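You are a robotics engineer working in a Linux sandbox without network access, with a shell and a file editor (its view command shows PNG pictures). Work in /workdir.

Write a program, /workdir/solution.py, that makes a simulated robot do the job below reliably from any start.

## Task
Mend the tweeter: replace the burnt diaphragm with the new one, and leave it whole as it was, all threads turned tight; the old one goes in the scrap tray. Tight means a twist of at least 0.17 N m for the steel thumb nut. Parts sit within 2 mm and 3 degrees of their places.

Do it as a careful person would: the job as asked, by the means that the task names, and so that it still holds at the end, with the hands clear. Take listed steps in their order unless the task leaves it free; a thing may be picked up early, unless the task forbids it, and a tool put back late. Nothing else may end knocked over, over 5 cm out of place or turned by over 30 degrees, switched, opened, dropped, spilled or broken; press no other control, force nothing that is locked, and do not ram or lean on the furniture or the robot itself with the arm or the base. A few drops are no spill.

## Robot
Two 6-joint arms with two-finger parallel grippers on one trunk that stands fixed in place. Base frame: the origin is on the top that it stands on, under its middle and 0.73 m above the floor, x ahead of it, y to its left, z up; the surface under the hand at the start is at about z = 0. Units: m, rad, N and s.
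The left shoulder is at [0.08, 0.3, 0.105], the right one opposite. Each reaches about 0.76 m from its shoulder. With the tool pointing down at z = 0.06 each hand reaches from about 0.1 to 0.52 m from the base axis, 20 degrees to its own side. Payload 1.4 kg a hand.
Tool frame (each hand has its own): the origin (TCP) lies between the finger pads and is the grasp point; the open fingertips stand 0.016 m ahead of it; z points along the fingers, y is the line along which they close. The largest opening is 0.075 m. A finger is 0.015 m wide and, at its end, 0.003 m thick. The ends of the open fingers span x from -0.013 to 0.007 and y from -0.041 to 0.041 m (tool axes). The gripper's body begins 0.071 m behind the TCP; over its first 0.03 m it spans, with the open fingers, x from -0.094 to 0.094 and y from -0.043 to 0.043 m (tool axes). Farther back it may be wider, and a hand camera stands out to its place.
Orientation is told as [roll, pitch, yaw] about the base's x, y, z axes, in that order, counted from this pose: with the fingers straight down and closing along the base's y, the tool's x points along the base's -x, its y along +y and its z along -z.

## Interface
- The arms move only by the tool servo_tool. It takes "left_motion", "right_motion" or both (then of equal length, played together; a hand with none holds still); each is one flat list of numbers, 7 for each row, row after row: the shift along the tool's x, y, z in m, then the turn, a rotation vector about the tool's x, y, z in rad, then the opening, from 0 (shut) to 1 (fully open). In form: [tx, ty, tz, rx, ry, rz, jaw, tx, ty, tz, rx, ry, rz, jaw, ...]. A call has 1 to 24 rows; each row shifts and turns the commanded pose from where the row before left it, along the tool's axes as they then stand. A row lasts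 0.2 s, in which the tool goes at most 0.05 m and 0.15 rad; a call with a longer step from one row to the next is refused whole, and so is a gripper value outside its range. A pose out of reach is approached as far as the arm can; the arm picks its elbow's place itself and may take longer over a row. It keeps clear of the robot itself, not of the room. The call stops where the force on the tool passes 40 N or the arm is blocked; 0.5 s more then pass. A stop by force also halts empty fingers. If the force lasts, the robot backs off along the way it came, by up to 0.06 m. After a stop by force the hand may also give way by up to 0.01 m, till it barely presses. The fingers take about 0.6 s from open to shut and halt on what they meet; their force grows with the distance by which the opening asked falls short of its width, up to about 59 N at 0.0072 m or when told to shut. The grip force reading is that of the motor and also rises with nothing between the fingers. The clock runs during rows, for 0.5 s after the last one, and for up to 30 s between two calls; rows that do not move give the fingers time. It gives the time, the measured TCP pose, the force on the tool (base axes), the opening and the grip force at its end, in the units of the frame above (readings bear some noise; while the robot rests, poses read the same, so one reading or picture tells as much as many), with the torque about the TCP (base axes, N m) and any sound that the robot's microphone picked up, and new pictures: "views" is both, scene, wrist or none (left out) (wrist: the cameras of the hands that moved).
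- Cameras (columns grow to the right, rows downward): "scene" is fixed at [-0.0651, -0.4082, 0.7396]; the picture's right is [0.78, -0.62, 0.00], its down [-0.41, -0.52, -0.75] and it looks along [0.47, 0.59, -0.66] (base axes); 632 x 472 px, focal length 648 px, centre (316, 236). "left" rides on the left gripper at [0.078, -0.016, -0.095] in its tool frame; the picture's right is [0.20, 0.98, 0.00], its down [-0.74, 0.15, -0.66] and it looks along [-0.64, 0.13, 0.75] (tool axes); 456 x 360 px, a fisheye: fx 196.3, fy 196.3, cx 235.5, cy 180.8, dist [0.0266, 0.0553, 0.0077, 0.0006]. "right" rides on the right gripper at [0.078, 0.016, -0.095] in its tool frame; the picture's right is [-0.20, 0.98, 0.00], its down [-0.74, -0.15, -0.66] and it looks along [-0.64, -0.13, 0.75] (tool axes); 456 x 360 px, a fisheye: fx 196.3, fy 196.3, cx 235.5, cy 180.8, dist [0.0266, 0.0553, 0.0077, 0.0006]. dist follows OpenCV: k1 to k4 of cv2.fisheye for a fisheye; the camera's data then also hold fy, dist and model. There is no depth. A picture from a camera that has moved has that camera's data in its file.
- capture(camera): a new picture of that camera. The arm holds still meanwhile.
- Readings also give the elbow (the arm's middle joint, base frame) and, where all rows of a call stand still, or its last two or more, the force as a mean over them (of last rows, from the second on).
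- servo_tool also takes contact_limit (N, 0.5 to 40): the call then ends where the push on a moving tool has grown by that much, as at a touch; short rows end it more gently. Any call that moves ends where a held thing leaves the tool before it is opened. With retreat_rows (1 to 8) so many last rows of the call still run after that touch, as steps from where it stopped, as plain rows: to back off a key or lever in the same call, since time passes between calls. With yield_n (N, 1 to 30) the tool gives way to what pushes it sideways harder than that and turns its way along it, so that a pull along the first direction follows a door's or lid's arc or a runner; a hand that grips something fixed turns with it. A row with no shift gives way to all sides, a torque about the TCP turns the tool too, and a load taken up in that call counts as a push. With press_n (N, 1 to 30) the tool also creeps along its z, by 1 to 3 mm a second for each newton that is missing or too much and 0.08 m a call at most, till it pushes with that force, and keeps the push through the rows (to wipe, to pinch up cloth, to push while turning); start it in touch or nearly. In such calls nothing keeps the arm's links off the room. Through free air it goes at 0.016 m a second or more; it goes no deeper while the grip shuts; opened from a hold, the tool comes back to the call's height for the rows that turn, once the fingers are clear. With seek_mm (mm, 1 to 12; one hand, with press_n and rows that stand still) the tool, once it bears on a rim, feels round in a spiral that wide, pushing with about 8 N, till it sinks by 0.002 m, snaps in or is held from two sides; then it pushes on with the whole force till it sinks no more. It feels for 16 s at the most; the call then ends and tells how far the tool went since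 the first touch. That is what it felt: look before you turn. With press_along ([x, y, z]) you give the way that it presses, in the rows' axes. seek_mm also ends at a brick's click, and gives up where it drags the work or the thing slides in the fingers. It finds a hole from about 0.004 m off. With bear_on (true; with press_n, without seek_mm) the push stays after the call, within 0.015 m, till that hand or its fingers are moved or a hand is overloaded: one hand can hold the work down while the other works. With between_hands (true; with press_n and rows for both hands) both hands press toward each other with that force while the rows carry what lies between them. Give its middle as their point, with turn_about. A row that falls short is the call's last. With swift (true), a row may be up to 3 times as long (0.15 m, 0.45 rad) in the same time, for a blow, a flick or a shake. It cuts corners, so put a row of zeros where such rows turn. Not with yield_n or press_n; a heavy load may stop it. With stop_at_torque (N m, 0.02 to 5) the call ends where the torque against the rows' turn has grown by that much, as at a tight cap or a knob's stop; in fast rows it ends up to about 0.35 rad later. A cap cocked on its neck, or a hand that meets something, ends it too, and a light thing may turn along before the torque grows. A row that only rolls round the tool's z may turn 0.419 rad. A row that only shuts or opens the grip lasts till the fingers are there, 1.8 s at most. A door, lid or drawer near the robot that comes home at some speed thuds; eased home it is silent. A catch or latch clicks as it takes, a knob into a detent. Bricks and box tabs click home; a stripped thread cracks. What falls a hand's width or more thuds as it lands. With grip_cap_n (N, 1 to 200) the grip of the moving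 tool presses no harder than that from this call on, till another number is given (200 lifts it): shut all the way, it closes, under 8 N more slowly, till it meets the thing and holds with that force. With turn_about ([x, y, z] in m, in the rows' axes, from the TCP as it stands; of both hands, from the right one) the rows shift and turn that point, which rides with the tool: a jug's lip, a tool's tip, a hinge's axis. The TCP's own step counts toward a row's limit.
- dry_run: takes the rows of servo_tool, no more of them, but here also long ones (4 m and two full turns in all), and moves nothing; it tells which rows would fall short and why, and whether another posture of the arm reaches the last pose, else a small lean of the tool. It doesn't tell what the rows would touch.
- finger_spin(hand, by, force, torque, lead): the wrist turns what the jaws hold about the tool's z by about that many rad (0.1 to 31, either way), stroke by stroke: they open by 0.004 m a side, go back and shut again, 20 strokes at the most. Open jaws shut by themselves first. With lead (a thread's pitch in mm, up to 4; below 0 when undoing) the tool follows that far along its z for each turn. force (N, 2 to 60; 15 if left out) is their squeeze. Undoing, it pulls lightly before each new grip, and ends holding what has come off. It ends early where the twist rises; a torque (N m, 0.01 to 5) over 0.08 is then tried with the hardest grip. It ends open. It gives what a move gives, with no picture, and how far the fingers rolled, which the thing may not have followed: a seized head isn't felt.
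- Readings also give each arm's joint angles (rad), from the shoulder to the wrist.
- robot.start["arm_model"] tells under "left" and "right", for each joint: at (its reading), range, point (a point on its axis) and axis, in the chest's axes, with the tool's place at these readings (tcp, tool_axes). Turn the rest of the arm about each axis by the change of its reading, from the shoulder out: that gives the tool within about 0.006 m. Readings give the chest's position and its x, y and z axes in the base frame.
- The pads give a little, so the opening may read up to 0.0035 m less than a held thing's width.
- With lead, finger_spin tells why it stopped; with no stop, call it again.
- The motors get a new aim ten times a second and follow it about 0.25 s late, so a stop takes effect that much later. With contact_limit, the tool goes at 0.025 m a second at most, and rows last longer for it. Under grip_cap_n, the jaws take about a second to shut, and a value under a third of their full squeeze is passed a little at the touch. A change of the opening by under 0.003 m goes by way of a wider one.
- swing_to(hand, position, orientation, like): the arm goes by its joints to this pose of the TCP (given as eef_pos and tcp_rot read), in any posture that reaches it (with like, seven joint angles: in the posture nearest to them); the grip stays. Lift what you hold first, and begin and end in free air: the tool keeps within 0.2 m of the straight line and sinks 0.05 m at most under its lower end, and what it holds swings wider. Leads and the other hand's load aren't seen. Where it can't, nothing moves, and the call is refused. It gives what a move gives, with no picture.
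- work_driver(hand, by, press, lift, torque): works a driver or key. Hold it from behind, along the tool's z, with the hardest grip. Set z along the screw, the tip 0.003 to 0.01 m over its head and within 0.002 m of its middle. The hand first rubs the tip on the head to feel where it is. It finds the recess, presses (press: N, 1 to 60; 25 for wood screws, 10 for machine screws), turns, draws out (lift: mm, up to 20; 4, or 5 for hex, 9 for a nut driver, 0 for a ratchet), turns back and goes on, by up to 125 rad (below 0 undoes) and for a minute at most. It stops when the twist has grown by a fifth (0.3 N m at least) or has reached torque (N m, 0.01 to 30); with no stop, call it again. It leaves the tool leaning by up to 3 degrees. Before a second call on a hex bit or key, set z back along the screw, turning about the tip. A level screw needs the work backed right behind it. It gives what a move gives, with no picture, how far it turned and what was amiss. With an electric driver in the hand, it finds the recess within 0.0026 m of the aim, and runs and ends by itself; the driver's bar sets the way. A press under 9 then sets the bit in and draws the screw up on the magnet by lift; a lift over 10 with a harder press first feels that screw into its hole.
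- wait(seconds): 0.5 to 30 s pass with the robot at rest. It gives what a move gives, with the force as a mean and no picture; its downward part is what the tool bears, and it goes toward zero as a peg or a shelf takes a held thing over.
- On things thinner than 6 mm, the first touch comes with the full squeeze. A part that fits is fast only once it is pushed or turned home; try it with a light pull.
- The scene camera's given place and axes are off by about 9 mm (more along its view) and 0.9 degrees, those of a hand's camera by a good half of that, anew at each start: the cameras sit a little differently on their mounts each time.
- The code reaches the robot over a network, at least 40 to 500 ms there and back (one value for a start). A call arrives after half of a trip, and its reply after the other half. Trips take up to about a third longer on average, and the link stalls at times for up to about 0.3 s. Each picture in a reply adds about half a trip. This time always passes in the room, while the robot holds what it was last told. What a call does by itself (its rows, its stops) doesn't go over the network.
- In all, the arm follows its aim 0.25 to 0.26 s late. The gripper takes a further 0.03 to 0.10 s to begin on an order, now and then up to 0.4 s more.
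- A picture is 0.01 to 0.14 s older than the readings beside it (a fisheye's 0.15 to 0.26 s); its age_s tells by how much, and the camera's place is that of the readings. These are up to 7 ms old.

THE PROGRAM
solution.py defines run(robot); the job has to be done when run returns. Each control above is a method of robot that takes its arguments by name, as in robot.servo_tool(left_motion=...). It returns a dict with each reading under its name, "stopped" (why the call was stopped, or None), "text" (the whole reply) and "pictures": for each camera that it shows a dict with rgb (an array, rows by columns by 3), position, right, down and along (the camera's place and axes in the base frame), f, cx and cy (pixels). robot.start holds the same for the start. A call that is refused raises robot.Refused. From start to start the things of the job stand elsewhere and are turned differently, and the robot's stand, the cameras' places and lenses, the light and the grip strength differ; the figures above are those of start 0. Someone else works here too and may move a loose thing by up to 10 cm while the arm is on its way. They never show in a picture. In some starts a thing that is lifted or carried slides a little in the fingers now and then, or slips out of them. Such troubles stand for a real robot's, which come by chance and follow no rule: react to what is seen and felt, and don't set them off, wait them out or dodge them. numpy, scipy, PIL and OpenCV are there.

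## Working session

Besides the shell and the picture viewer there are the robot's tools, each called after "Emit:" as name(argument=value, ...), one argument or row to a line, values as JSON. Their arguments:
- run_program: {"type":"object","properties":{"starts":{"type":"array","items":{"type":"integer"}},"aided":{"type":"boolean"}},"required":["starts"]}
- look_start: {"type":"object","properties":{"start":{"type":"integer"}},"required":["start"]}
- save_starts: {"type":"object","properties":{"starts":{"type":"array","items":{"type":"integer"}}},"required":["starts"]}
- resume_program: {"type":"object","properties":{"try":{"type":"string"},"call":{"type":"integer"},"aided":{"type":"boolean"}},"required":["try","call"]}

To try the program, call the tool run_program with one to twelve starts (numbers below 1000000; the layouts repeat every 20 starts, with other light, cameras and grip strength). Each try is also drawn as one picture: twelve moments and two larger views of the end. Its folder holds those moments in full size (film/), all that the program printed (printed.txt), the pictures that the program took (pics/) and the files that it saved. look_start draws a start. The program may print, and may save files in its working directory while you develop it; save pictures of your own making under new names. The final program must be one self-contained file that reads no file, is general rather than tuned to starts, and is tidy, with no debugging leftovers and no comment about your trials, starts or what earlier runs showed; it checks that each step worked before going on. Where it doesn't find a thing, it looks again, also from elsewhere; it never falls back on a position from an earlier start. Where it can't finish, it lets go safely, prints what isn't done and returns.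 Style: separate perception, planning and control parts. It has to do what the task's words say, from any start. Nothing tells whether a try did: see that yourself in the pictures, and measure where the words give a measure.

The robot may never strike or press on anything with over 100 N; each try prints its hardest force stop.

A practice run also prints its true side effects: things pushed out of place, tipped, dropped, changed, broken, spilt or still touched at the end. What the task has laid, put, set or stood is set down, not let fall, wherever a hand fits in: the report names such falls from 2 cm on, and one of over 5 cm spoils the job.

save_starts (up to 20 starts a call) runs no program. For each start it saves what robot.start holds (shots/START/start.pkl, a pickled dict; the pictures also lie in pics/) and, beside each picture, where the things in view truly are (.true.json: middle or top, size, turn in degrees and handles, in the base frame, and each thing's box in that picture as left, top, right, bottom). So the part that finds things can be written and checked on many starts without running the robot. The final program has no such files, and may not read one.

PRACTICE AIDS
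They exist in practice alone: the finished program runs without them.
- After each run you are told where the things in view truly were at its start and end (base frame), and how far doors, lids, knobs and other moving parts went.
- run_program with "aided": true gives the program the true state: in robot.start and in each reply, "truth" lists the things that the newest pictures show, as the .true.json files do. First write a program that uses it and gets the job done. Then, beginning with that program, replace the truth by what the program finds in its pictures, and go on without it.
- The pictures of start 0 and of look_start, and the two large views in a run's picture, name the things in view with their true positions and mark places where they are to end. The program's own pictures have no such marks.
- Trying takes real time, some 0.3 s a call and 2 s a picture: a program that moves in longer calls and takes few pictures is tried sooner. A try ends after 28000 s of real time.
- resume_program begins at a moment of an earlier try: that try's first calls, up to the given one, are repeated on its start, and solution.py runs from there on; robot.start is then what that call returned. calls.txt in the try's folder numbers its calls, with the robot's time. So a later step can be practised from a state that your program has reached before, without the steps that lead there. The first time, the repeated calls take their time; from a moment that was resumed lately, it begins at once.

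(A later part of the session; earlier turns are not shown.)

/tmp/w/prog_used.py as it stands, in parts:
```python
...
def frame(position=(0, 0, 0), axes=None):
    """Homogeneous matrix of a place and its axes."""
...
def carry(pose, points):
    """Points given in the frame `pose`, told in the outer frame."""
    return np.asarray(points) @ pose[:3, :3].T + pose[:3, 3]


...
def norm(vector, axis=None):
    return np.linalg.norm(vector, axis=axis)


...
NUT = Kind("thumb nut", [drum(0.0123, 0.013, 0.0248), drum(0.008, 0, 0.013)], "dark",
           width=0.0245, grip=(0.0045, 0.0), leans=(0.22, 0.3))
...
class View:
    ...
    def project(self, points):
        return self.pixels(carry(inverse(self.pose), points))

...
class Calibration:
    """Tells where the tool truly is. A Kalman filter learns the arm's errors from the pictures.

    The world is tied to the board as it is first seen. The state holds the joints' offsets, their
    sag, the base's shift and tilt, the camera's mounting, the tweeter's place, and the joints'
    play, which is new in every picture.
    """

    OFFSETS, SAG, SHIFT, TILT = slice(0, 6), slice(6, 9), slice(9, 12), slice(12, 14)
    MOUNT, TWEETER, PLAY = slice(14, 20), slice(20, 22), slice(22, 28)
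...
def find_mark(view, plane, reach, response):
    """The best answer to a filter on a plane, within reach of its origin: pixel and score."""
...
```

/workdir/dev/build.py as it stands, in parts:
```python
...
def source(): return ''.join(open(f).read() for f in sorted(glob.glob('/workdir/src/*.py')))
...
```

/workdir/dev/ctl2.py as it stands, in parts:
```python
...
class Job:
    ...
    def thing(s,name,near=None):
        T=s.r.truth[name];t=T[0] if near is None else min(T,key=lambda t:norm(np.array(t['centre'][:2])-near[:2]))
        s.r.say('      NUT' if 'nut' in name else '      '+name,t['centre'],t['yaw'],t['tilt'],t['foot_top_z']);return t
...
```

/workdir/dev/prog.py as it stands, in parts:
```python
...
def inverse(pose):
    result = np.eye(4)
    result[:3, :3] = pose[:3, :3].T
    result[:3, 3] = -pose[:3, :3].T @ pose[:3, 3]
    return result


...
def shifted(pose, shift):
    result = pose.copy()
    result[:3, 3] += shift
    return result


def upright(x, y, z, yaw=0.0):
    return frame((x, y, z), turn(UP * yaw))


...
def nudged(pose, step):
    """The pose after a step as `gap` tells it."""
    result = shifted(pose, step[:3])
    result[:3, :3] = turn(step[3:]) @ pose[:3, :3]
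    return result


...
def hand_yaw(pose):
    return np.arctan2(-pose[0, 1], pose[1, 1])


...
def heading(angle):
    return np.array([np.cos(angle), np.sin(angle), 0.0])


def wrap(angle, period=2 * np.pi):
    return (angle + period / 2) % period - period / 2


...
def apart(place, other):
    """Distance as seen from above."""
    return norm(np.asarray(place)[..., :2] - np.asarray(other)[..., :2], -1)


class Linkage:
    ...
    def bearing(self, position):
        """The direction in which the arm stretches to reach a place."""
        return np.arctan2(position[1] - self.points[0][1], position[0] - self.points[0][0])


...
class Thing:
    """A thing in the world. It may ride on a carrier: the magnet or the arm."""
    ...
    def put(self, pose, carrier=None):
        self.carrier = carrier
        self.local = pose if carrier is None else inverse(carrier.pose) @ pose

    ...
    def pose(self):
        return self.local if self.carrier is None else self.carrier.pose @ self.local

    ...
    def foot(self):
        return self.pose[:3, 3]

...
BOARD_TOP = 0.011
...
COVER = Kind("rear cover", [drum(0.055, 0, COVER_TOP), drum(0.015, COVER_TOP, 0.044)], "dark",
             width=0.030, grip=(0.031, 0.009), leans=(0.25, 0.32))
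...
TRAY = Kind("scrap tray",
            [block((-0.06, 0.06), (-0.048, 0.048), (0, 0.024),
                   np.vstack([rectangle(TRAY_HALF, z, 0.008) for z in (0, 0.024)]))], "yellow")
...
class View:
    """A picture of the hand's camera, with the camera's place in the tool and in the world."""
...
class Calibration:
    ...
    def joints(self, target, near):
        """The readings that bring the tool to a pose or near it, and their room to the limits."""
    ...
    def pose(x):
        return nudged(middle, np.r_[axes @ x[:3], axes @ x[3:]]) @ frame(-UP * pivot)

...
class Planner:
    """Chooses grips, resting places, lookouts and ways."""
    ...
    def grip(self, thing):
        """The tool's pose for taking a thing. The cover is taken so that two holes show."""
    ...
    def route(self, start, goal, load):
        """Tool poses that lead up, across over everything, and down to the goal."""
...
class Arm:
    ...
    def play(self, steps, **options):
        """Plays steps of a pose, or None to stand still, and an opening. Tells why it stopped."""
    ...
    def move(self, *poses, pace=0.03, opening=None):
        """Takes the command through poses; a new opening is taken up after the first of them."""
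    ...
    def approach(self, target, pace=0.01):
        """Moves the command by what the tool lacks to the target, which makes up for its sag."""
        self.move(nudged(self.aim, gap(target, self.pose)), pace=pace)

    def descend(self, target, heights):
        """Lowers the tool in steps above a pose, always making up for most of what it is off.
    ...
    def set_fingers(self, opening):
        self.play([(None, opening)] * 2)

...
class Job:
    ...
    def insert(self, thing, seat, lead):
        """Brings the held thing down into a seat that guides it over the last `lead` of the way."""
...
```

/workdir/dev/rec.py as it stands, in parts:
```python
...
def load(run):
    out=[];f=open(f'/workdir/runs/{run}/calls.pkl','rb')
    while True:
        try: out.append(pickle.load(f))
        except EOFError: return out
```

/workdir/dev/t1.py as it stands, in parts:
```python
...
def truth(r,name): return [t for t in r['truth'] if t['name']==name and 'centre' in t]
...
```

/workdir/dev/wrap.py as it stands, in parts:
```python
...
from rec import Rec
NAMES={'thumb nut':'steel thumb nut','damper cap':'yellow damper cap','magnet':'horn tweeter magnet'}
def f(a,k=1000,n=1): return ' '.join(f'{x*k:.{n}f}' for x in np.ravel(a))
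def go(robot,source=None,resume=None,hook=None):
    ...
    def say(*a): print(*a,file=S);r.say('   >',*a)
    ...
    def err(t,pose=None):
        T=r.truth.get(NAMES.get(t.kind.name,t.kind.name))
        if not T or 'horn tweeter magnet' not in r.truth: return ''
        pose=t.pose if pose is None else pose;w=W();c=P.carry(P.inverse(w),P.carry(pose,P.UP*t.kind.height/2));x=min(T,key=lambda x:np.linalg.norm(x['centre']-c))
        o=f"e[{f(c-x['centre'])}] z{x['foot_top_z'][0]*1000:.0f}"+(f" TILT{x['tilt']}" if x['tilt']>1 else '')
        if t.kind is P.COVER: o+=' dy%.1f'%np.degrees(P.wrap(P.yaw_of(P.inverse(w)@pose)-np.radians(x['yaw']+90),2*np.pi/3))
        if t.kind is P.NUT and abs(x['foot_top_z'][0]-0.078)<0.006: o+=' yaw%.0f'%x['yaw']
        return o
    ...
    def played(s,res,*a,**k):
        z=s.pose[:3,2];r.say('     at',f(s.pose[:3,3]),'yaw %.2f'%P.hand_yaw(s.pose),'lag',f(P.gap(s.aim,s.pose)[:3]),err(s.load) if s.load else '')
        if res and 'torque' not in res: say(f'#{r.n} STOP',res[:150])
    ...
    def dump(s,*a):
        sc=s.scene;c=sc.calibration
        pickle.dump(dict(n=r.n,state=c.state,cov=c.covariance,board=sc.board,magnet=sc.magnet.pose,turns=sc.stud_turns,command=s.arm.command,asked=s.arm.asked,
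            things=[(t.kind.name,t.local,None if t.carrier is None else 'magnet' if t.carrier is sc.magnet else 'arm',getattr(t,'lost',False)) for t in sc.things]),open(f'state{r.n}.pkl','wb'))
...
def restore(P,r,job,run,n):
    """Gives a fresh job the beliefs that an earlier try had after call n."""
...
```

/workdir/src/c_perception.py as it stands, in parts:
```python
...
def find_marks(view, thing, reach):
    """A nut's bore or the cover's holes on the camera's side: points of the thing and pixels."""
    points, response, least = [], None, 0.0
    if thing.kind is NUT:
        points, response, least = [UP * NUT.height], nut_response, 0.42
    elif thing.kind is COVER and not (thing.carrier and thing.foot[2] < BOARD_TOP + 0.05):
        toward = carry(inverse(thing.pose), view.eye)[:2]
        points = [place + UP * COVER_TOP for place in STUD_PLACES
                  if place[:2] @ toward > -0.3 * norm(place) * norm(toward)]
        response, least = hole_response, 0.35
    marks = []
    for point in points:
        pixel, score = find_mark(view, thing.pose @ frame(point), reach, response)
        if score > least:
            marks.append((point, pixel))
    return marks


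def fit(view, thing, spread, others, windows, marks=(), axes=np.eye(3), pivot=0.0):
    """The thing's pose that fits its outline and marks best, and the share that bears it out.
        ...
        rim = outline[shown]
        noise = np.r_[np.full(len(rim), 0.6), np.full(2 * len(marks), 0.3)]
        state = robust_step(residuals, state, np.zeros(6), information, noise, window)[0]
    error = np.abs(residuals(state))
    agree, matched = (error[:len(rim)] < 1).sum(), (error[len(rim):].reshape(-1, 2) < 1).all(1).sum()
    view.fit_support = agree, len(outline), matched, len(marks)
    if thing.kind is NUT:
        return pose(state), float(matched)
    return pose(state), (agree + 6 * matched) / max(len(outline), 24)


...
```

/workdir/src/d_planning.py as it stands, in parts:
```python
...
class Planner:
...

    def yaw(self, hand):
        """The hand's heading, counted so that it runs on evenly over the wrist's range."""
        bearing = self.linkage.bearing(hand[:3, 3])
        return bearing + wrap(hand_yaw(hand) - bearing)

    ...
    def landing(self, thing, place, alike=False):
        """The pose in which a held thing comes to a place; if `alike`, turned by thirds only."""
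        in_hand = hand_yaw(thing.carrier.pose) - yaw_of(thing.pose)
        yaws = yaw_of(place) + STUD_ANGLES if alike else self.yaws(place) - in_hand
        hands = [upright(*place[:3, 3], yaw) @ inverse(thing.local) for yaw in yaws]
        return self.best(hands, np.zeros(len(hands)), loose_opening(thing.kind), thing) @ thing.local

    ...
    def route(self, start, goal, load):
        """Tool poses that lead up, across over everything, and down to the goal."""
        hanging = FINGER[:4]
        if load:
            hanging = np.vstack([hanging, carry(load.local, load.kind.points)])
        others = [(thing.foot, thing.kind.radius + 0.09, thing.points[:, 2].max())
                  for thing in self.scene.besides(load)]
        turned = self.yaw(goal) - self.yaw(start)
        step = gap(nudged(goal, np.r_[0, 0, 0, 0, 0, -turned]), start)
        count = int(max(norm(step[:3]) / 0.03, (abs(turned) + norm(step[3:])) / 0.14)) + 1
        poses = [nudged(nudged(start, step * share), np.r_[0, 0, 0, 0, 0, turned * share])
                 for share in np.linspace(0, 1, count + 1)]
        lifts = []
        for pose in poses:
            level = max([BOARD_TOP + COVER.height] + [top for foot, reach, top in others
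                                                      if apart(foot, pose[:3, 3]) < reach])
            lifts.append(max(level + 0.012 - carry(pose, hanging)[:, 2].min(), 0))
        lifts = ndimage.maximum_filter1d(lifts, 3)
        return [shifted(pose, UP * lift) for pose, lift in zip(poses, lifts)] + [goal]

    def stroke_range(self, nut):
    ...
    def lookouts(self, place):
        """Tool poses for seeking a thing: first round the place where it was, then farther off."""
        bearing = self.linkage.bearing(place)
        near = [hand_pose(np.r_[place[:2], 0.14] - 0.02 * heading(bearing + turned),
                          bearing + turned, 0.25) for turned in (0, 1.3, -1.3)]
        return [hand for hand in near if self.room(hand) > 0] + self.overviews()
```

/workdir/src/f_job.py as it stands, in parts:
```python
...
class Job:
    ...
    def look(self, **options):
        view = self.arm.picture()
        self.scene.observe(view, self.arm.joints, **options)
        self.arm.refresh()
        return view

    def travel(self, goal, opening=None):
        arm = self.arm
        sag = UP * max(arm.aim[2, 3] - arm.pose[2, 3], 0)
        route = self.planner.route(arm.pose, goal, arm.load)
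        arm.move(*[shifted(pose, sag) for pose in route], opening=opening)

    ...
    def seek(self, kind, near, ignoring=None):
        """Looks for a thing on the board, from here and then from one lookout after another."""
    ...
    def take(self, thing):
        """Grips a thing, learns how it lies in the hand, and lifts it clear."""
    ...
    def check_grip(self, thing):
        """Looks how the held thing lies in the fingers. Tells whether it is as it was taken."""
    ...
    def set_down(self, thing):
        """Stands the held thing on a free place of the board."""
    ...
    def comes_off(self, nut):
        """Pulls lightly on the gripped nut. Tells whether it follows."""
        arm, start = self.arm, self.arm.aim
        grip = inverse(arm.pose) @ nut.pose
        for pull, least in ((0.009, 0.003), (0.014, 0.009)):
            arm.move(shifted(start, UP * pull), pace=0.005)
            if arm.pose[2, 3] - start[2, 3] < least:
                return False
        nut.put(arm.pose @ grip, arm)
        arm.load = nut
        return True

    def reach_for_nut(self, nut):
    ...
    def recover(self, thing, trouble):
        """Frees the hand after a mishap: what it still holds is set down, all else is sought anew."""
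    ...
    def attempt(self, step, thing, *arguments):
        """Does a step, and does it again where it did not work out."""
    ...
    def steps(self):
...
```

View /workdir/v/m.png

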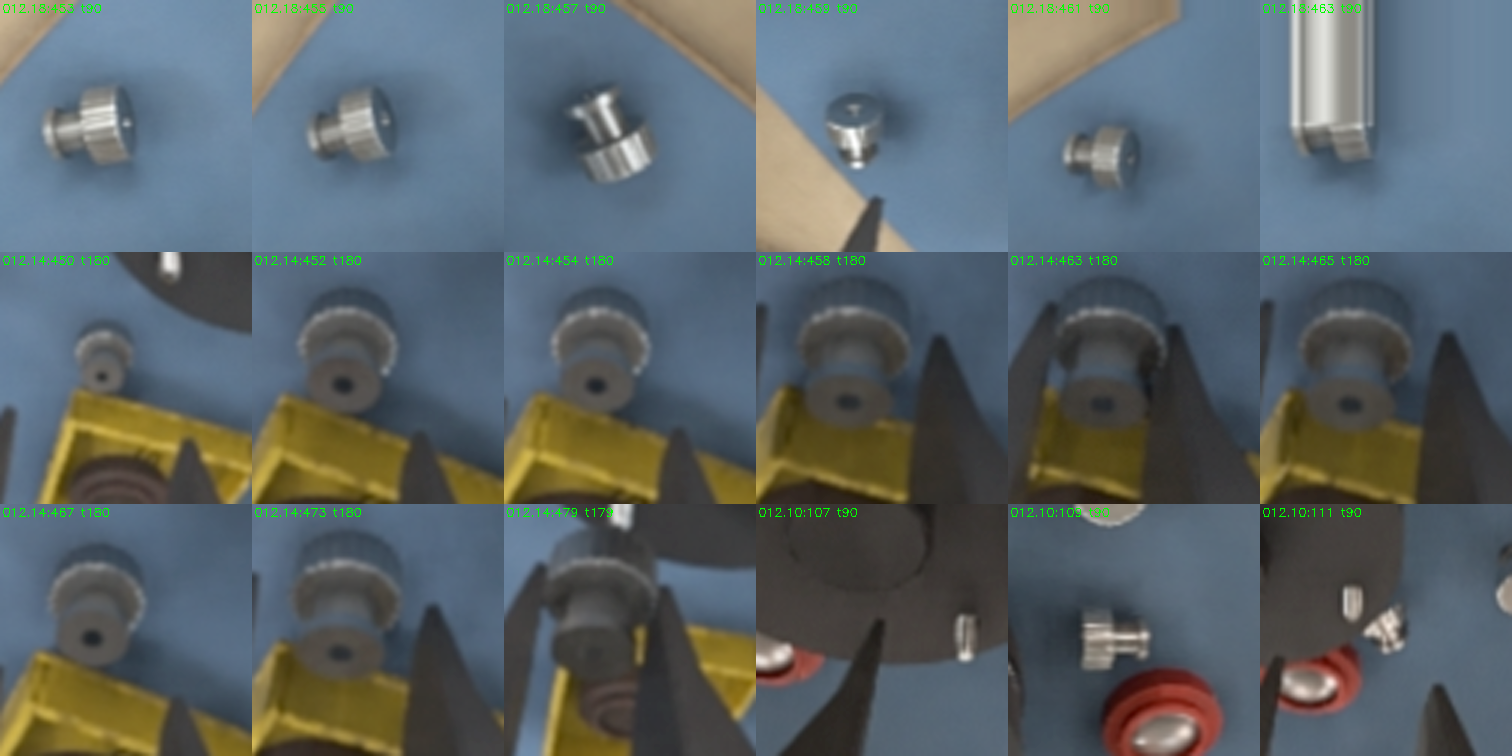

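```bash
cd /workdir && cat > dev/off.py <<'E'
"""offline access to a saved state: P,job=state('012_start10',199)"""
import sys,types,pickle;sys.path.insert(0,'/workdir/dev')
import numpy as np,build,wrap
from rec import load
np.set_printoptions(precision=3,suppress=True,linewidth=170)
P=types.ModuleType('prog');sys.modules['prog']=P;exec(compile(build.source(),'prog','exec'),P.__dict__)
class Null:
    def write(s,*a): pass
class R:
    f=Null()
    def note(s,r): pass
def state(run,n):
    L=load(run);r=R();r.start=L[0][2];job=P.Job(r);wrap.restore(P,r,job,run,n);return job,L
E
python3 - <<'E'
import sys; sys.path.insert(0,'dev')
from off import *
job,L=state('012_start10',199);a=job.arm;pl=job.planner
new=[t for t in job.scene.things if t.kind is P.NEW][0]
g=pl.grip(new);print(a.pose[:3,3],P.hand_yaw(a.pose),a.pose[:3,2],g[:3,3],P.hand_yaw(g),a.joints,a.linkage.limits.T)
j=a.joints
for p in pl.route(a.pose,P.shifted(g,P.UP*0.035),None):
    j,room=a.calibration.joints(p,j);print(p[:3,3],round(P.hand_yaw(p),2),p[:3,2],j,round(room,4))
E
```

```text
[ 0.353 -0.077  0.059] -1.352543671957149 [ 0.032 -0.153 -0.988] [0.433 0.16  0.03 ] -0.3026931016819214 [ 0.893  0.899  0.749  1.341  1.46  -0.428] [[-2.583 -1.536  0.5   -1.536  0.035 -2.059]
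 [ 3.019  2.059  3.054  1.536  3.107  2.059]]
[ 0.353 -0.077  0.119] -1.35 [ 0.032 -0.153 -0.988] [ 0.891  0.88   0.54   1.492  1.462 -0.428] -0.0023
[ 0.362 -0.051  0.119] -1.24 [ 0.047 -0.142 -0.989] [ 0.84   0.879  0.54   1.492  1.507 -0.237] -0.013
[ 0.371 -0.025  0.119] -1.12 [ 0.061 -0.13  -0.99 ] [ 0.784  0.793  0.701  1.492  1.484 -0.305] -0.0004
[0.38  0.002 0.119] -1.0 [ 0.073 -0.117 -0.991] [ 0.726  0.734  0.808  1.461  1.495 -0.248] 0.0312
[0.389 0.028 0.119] -0.89 [ 0.082 -0.102 -0.991] [ 0.664  0.675  0.912  1.423  1.505 -0.194] 0.0696
[0.398 0.054 0.119] -0.77 [ 0.089 -0.088 -0.992] [ 0.599  0.631  0.987  1.398  1.514 -0.143] 0.0944
[0.407 0.081 0.119] -0.65 [ 0.094 -0.073 -0.993] [ 0.532  0.599  1.041  1.382  1.522 -0.095] 0.1097
[0.416 0.107 0.119] -0.54 [ 0.096 -0.058 -0.994] [ 0.461  0.577  1.077  1.375  1.529 -0.049] 0.1176
[0.425 0.133 0.119] -0.42 [ 0.097 -0.043 -0.994] [ 0.389  0.565  1.098  1.373  1.536 -0.005] 0.1192
[0.433 0.16  0.119] -0.3 [ 0.095 -0.03  -0.995] [0.316 0.563 1.103 1.377 1.542 0.038] 0.1151
[0.433 0.16  0.065] -0.3 [ 0.095 -0.03  -0.995] [0.317 0.551 1.336 1.156 1.542 0.039] 0.3364
```

```bash
cd /workdir && cat > dev/replay.py <<'E'
"""Re-runs the program of a try on its recorded replies; hook(P,robot) may patch it."""
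import sys,types,pickle;sys.path.insert(0,'/workdir/dev')
import numpy as np
from rec import load
class End(BaseException): pass
class Tape:
    Refused=RuntimeError
    def __init__(s,run): s.L=load(run);s.n=0;s.start=s.L[0][2];s.run=run;s.truth={}
    def __getattr__(s,name):
        def call(**k):
            s.n+=1
            if s.n>=len(s.L) or s.L[s.n][0]!=name: raise End
            r=s.L[s.n][2];T={}
            for t in r.get('truth') or []:
                if 'size' in t and 'centre' in t: T.setdefault(t['name'],[]).append(t)
            s.truth.update(T);return r
        return call
def replay(run,hook,main=None):
    P=types.ModuleType('prog');sys.modules['prog']=P;exec(compile(open(f'/workdir/runs/{run}/prog_used.py').read(),'prog','exec'),P.__dict__)
    P.print=lambda *a:None;r=Tape(run);hook(P,r)
    try: (main or P.run)(r)
    except (End,P.Trouble): pass
    return P
E
cat > dev/nutset.py <<'E'
import sys;sys.path.insert(0,'/workdir/dev')
from replay import *
for run in sys.argv[1:]:
    D=[]
    def hook(P,r):
        old=P.find_marks
        def fm(view,thing,reach):
            if thing.kind is P.NUT:
                px,sc=P.find_mark(view,thing.pose@P.frame(P.UP*P.NUT.height),reach,P.nut_response)
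                c=thing.carrier;D.append(dict(run=run,n=r.n,pose=thing.pose,cam=view.pose,mount=view.mount,opening=view.opening,held=isinstance(c,P.Arm),onstud=isinstance(c,P.Thing),score=sc,px=px,exp=view.project(P.carry(thing.pose,P.UP*P.NUT.height)),reach=reach,
                    pic=r.L[r.n][2]['pictures']['left'],truth=r.truth.get('steel thumb nut')))
            return old(view,thing,reach)
        P.find_marks=fm
    replay(run,hook);pickle.dump(D,open(f'/workdir/v/nuts_{run}.pkl','wb'))
E
(python3 dev/nutset.py 012_start0 012_start10 & python3 dev/nutset.py 012_start14 012_start18; wait); python3 - <<'E'
import pickle,glob,numpy as np
for f in sorted(glob.glob('/workdir/v/nuts_012*.pkl')):
    D=pickle.load(open(f,'rb'))
    for held in (True,False):
        print(f[-18:],held,' '.join(f"{d['n']}:{d['score']:.2f}/{np.linalg.norm(d['px']-d['exp']):.1f}" for d in D if d['held']==held and d['px'] is not None and d['score']<0.55), '| median',np.median([d['score'] for d in D if d['held']==held]).round(2))
E
```

```text
uts_012_start0.pkl True 384:0.46/0.8 386:0.28/1.7 405:0.45/0.2 407:0.28/0.9 426:0.35/1.5 445:0.47/1.3 447:0.33/0.9 467:0.47/0.9 469:0.30/1.6 488:0.26/1.4 | median 0.79
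uts_012_start0.pkl False 256:0.54/1.8 | median 0.75
ts_012_start10.pkl True  | median 0.8
ts_012_start10.pkl False 109:0.20/2.4 111:0.49/8.0 | median 0.69
ts_012_start14.pkl True 73:0.45/3.2 428:0.48/0.6 430:0.27/0.7 432:0.44/1.2 479:0.12/3.7 481:0.21/5.2 | median 0.79
ts_012_start14.pkl False 346:0.52/1.3 444:0.54/0.7 446:0.50/0.8 450:0.45/0.5 452:0.47/0.5 454:0.49/0.5 458:0.47/1.3 463:0.33/1.5 465:0.47/1.0 467:0.52/0.8 469:0.44/0.6 473:0.47/0.6 476:0.44/1.3 485:0.33/2.1 487:0.34/3.8 489:0.49/2.1 491:0.36/1.2 | median 0.61
ts_012_start18.pkl True 108:0.50/1.7 369:0.51/0.7 371:0.44/0.6 378:0.46/0.8 385:0.45/0.4 392:0.43/0.7 399:0.42/0.9 406:0.42/0.4 413:0.40/0.6 433:0.42/1.2 | median 0.73
ts_012_start18.pkl False 366:0.54/1.7 453:0.23/11.2 453:0.02/2.6 455:0.34/10.8 457:0.31/13.1 459:0.41/4.2 461:0.37/10.2 461:0.01/2.5 471:0.34/11.2 473:0.31/13.3 475:0.40/2.6 475:0.40/4.3 475:0.40/2.3 477:0.33/11.1 477:0.01/2.3 487:0.33/11.1 489:0.29/13.4 491:0.38/2.4 493:0.34/10.8 493:0.02/2.0 | median 0.64
```

```bash
cd /workdir && python3 - <<'E'
import re
def sub(f,a,b):
    s=open(f).read();assert s.count(a)==1,(f,a,s.count(a));open(f,'w').write(s.replace(a,b))
sub('src/f_job.py','''        arm, start = self.arm, self.arm.aim
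        grip = inverse(arm.pose) @ nut.pose
        for pull, least in ((0.009, 0.003), (0.014, 0.009)):
            arm.move(shifted(start, UP * pull), pace=0.005)
            if arm.pose[2, 3] - start[2, 3] < least:
                return False
        nut.put(arm.pose @ grip, arm)
        arm.load = nut
        return True
''','''        arm, start, aim = self.arm, self.arm.pose, self.arm.aim
        arm.move(shifted(aim, UP * 0.016), pace=0.005)
        if arm.pose[2, 3] - start[2, 3] < 0.0075:
            return False
        nut.put(arm.pose @ inverse(start) @ nut.pose, arm)
        arm.load = nut
        return True
''')
sub('src/d_planning.py','''        lifts = []
        for pose in poses:
            level = max([BOARD_TOP + COVER.height] + [top for foot, reach, top in others
                                                      if apart(foot, pose[:3, 3]) < reach])
            lifts.append(max(level + 0.012 - carry(pose, hanging)[:, 2].min(), 0))
        lifts = ndimage.maximum_filter1d(lifts, 3)
        return [shifted(pose, UP * lift) for pose, lift in zip(poses, lifts)] + [goal]
''','''        lifts = []
        for pose in poses:
            level = max([BOARD_TOP + COVER.height] + [top for foot, reach, top in others
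                                                      if apart(foot, pose[:3, 3]) < reach])
            lifts.append(max(level + 0.012 - carry(pose, hanging)[:, 2].min(), 0))
        lifts = ndimage.maximum_filter1d(lifts, 3)
        return [self.reachable(shifted(pose, UP * lift)) for pose, lift in zip(poses, lifts)] + [goal]
''')
sub('src/d_planning.py','''    def yaw(self, hand):''','''    def reachable(self, hand):
        """The pose with the fingers leaning outward as far as the arm needs to get there."""
        axis = np.cross(heading(self.linkage.bearing(hand[:3, 3])), UP)
        for _ in range(12):
            if self.room(hand) > 0.01:
                break
            hand = nudged(hand, np.r_[0, 0, 0, 0.05 * axis])
        return hand

    def yaw(self, hand):''')
sub('src/c_perception.py','''points, response, least = [UP * NUT.height], nut_response, 0.42''','''points, response, least = [UP * NUT.height], nut_response, 0.2 if thing.carrier else 0.42''')
sub('src/c_perception.py','''max(len(outline), 24)''','''max(len(outline), 50 if thing.kind is TRAY else 24)''')
E
python3 dev/build.py && cat > solution.py <<'E'
import sys; sys.path.insert(0,'/workdir/dev'); import wrap, os
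import numpy as np
from wrap import f
def hook(P,r,say,err):
    UP=P.UP;shifted=P.shifted;inverse=P.inverse
    st=int(os.getcwd().split('start')[-1])
    def run(robot):
        job=P.Job(robot);steps=job.steps();arm=job.arm;sc=job.scene;k=st%3;nut=steps[k][1];job.attempt(*steps[k]);new=[t for t in sc.things if t.kind is P.NEW][0]
        lead=0.0072
        for trial in range(6):
          try:
            method='ABC'[(trial+st//3)%3]
            job.take(nut)
            if trial>=3: arm.set_fingers(P.NUT.width-P.FIRM_SQUEEZE)
            seat=inverse(sc.magnet.pose)@job.planner.landing(nut,shifted(sc.seat(P.NUT,k),UP*P.THREAD_LENGTH))
            hand=lambda o=0.0: shifted(sc.magnet.pose@seat,o)@inverse(nut.local)
            lack=lambda: arm.pose[2,3]-hand()[2,3]
            job.travel(hand(UP*(lead+0.016)));job.check_grip(nut)
            arm.approach(hand(UP*(lead+0.012)));job.check_grip(nut)
            def peck():
                arm.descend(hand(),lead+np.array([0.008,0.005,0.002,-0.004]))
                if lack()>lead-0.0025: arm.move(shifted(arm.aim,-UP*0.002))
                return lack()<lead-0.0025
            def contact():
                v=job.look();g=P.Thing(P.NUT,shifted(nut.pose,UP*((P.BOARD_TOP+P.STUD_TOP if lack()>lead-0.0025 else nut.foot[2])-nut.foot[2])),arm)
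                pose,s=P.fit(v,g,np.r_[0.004,0.004,0.0001,0.002,0.002,0.002],[],(5,2.5,2),P.find_marks(v,g,0.006))
                say(f'@{r.n} picture belief',f((nut.pose-sc.magnet.pose@seat)[:3,3]),'seen',f((pose-sc.magnet.pose@seat)[:3,3]),s,'tool',f(arm.pose[:3,3]),'yaw %.2f'%P.hand_yaw(arm.pose),'t%d/%d'%v.tweeter_support,'b%d/%d'%v.board_support);return pose
            ok=peck();say(f'@{r.n} trial',trial,method,'first',ok,f(lack()));pose=contact();n=0
            if not ok and method=='A':
                s=arm.play([(None,arm.asked)]*3,press_n=4,seek_mm=4,press_along=(arm.read[:3,:3].T@-UP).tolist());arm.command=arm.read
                say(f'@{r.n} seek',s,f(lack()))
            if not ok and method=='B':
                mid=arm.aim
                for n in range(8):
                    arm.move(*[shifted(mid,(0.0015+0.0004*(n+j/8))*P.heading(j*np.pi/4)) for j in range(8)])
                    say(f'@{r.n} turn',n,f((nut.pose-sc.magnet.pose@seat)[:3,3]))
                    if lack()<lead-0.002: break
            if not ok and method=='C':
                for n in range(4):
                    nut.put(pose,arm);arm.approach(hand(UP*(lead+0.012)));ok=peck()
                    if ok: break
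                    pose=contact()
            ok=lack()<lead-0.002;say(f'@{r.n} RESULT',method,ok,n,f(lack()),err(nut))
            if ok:
                arm.move(shifted(arm.aim,-UP*0.003));contact()
            arm.approach(shifted(arm.pose,UP*0.008));arm.approach(hand(UP*(lead+0.012)));job.check_grip(nut)
            job.set_down(nut)
          except P.Trouble as t:
            say('@ TROUBLE',t);job.recover(nut,t)
            if arm.load: job.set_down(nut)
            else: break
        for t in (new,nut):
            try:
                if not t.lost:
                    job.take(t);p=arm.pose.copy();d=t.foot-sc.magnet.foot;d[2]=0
                    p[:2,3]=(sc.magnet.foot+d/P.norm(d)*(0.115 if st%4 or t is new else 0.03))[:2];p[2,3]+=0.103-t.foot[2];job.travel(job.planner.reachable(p))
                    arm.load=None;t.put(P.upright(*t.foot[:2],P.BOARD_TOP));arm.play([(shifted(arm.aim,UP*0.005),t.kind.width+0.004)]+[(None,t.kind.width+0.004)]*8);arm.set_fingers(0.075)
                job.look();T=min(r.truth[wrap.NAMES.get(t.kind.name,t.kind.name)],key=lambda x:x['centre'][2]+(abs(x['centre'][2]-0.089)<0.002 and x['tilt']<1 and abs(x['yaw']+90)<2));say(f'@{r.n} DROP',t.kind.name,f(t.foot,1000,0),T['centre'],T['tilt'])
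                if t is nut:
                    for l in job.planner.lookouts(np.array(T['centre']))[:5]: job.travel(l);job.look();P.dump(job)
                else: t.put(job.seek(t.kind,t.foot,t))
            except P.Trouble as e: say('@ TROUBLE',e)
    P.run=run
def run(robot): wrap.go(robot,hook=hook)
E
cat dev/fake.py | head -60
```

```text
"""Offline smoke test of planning and control: an ideal arm, and perception that always agrees."""
import sys,time;sys.path.insert(0,'/workdir/dev')
import prog as P,numpy as np
from rec import load
from scipy.spatial.transform import Rotation
S=load('009_start10')[0][2]
class R:
    start=S;Refused=ValueError;n=0;t=0
    def __init__(s):
        s.T=P.frame(S['left_eef_pos'],Rotation.from_euler('xyz',S['left_tcp_rot']).as_matrix()@P.TOOL_DOWN);s.L=P.Linkage(S,'left');s.q=s.L.home
    def capture(s,camera): s.n+=1;return S
    def servo_tool(s,left_motion=None,right_motion=None,**k):
        s.n+=1
        if right_motion: return S
        for row in np.reshape(left_motion,(-1,7)):
            assert P.norm(row[:3])<0.05 and P.norm(row[3:6])<(0.45 if k.get('swift') else 0.15) and 0<=row[6]<=1
            s.T=s.T@P.frame(row[:3],P.turn(row[3:6]));s.q,m=s.L.solve(s.T,s.q);s.t+=0.2
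            if m>1e-4 or np.minimum(s.q-s.L.limits[:,0],s.L.limits[:,1]-s.q).min()<0.02: print('   limit',s.n,s.T[:3,3].round(3),round(m,4),s.q.round(2))
        q=np.zeros(7);q[s.L.used]=s.q;s.t+=0.7
        return {'left_eef_pos':s.T[:3,3].copy(),'left_tcp_rot':Rotation.from_matrix(s.T[:3,:3]@P.TOOL_DOWN).as_euler('xyz'),'left_joint angles':q,'left_opening':row[6]*0.075+0.003,'left_grip_force':20,'left_ft_torque':[0,0,0.4],'stopped':None,'text':''}
r=R();D=[float(x) for x in sys.argv[1:]] or [0.337,0.199,0.387,-0.145,1.57]
def fb(s,v,j): s.board=P.upright(0.357,0.065,0.011);return True
def ft(s,v,j): s.magnet=P.Thing(P.MAGNET,P.upright(0.367,0.065,0.011));s.stud_turns=[0]*3;return True
P.Scene.find_board=fb;P.Scene.find_tweeter=ft;P.Scene.observe=lambda *a,**k:None;P.Scene.find_studs=lambda *a:None
P.Scene.locate=lambda s,v,t,*a:t.pose;P.Scene.in_hand=lambda s,v,t,*a:t.pose
P.Scene.search=lambda s,v,k,i:P.upright(*D[:2],0.011) if k is P.NEW else P.upright(*D[2:4],0.011,D[4])
ob=P.Planner.best
def best(s,hands,costs,o,ig):
    t=time.time();h=ob(s,hands,costs,o,ig);pts=s.obstacles(ig);hi=pts[pts[:,2]>P.carry(h,P.FINGERTIP*(1,0,1))[2]-0.001]
    print(ig.kind.name,h[:3,3].round(3),'yaw %.2f lean %.2f clear %.1f room %.2f %.2fs'%(P.hand_yaw(h),np.arccos(-h[2,2]),1000*min(x.distance(P.carry(P.inverse(h),hi)).min() for x in P.fingers(o)+[P.PALM,P.CAMERA]),s.room(h),time.time()-t));return h
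P.Planner.best=best
t=time.time();P.run(r);print(r.n,r.t,time.time()-t)
```

```bash
cd /workdir && cat > dev/fakex.py <<'E'
import sys,os;sys.path.insert(0,'/workdir/dev');sys.path.insert(0,'/workdir')
src=open('/workdir/dev/fake.py').read().split('ob=P.Planner.best')[0];st=sys.argv[1];sys.argv=sys.argv[:1];exec(src)
import solution
os.makedirs('/tmp/x_start'+st,exist_ok=True);os.chdir('/tmp/x_start'+st)
P.View.tweeter_support=P.View.board_support=(0,0);P.dump=lambda *a:None
r.truth={k:[dict(centre=[0.3,0.1,0.02],tilt=0,yaw=0)] for k in ('steel thumb nut','new diaphragm','yellow damper cap','rear cover','burnt diaphragm')}
solution.hook(P,r,print,lambda *a:'');P.run(r);print(r.n,r.t)
E
python3 dev/fakex.py 4 | tail -8
```

```text
@193 picture belief 0.0 -0.0 0.2 seen 0.0 -0.0 0.2 0.0 tool 344.1 103.6 101.9 yaw -0.79 t0/0 b0/0
@222 trial 5 A first True 3.2
@223 picture belief 0.0 -0.0 3.2 seen 0.0 -0.0 3.2 0.0 tool 344.1 103.6 104.9 yaw -0.79 t0/0 b0/0
@223 RESULT A True 0 3.2 
@225 picture belief 0.0 -0.0 0.2 seen 0.0 -0.0 0.2 0.0 tool 344.1 103.6 101.9 yaw -0.79 t0/0 b0/0
@249 DROP new diaphragm 345 177 11 [0.3, 0.1, 0.02] 0
@265 DROP thumb nut 350 39 11 [0.3, 0.1, 0.02] 0
275 328.49999999999324
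```

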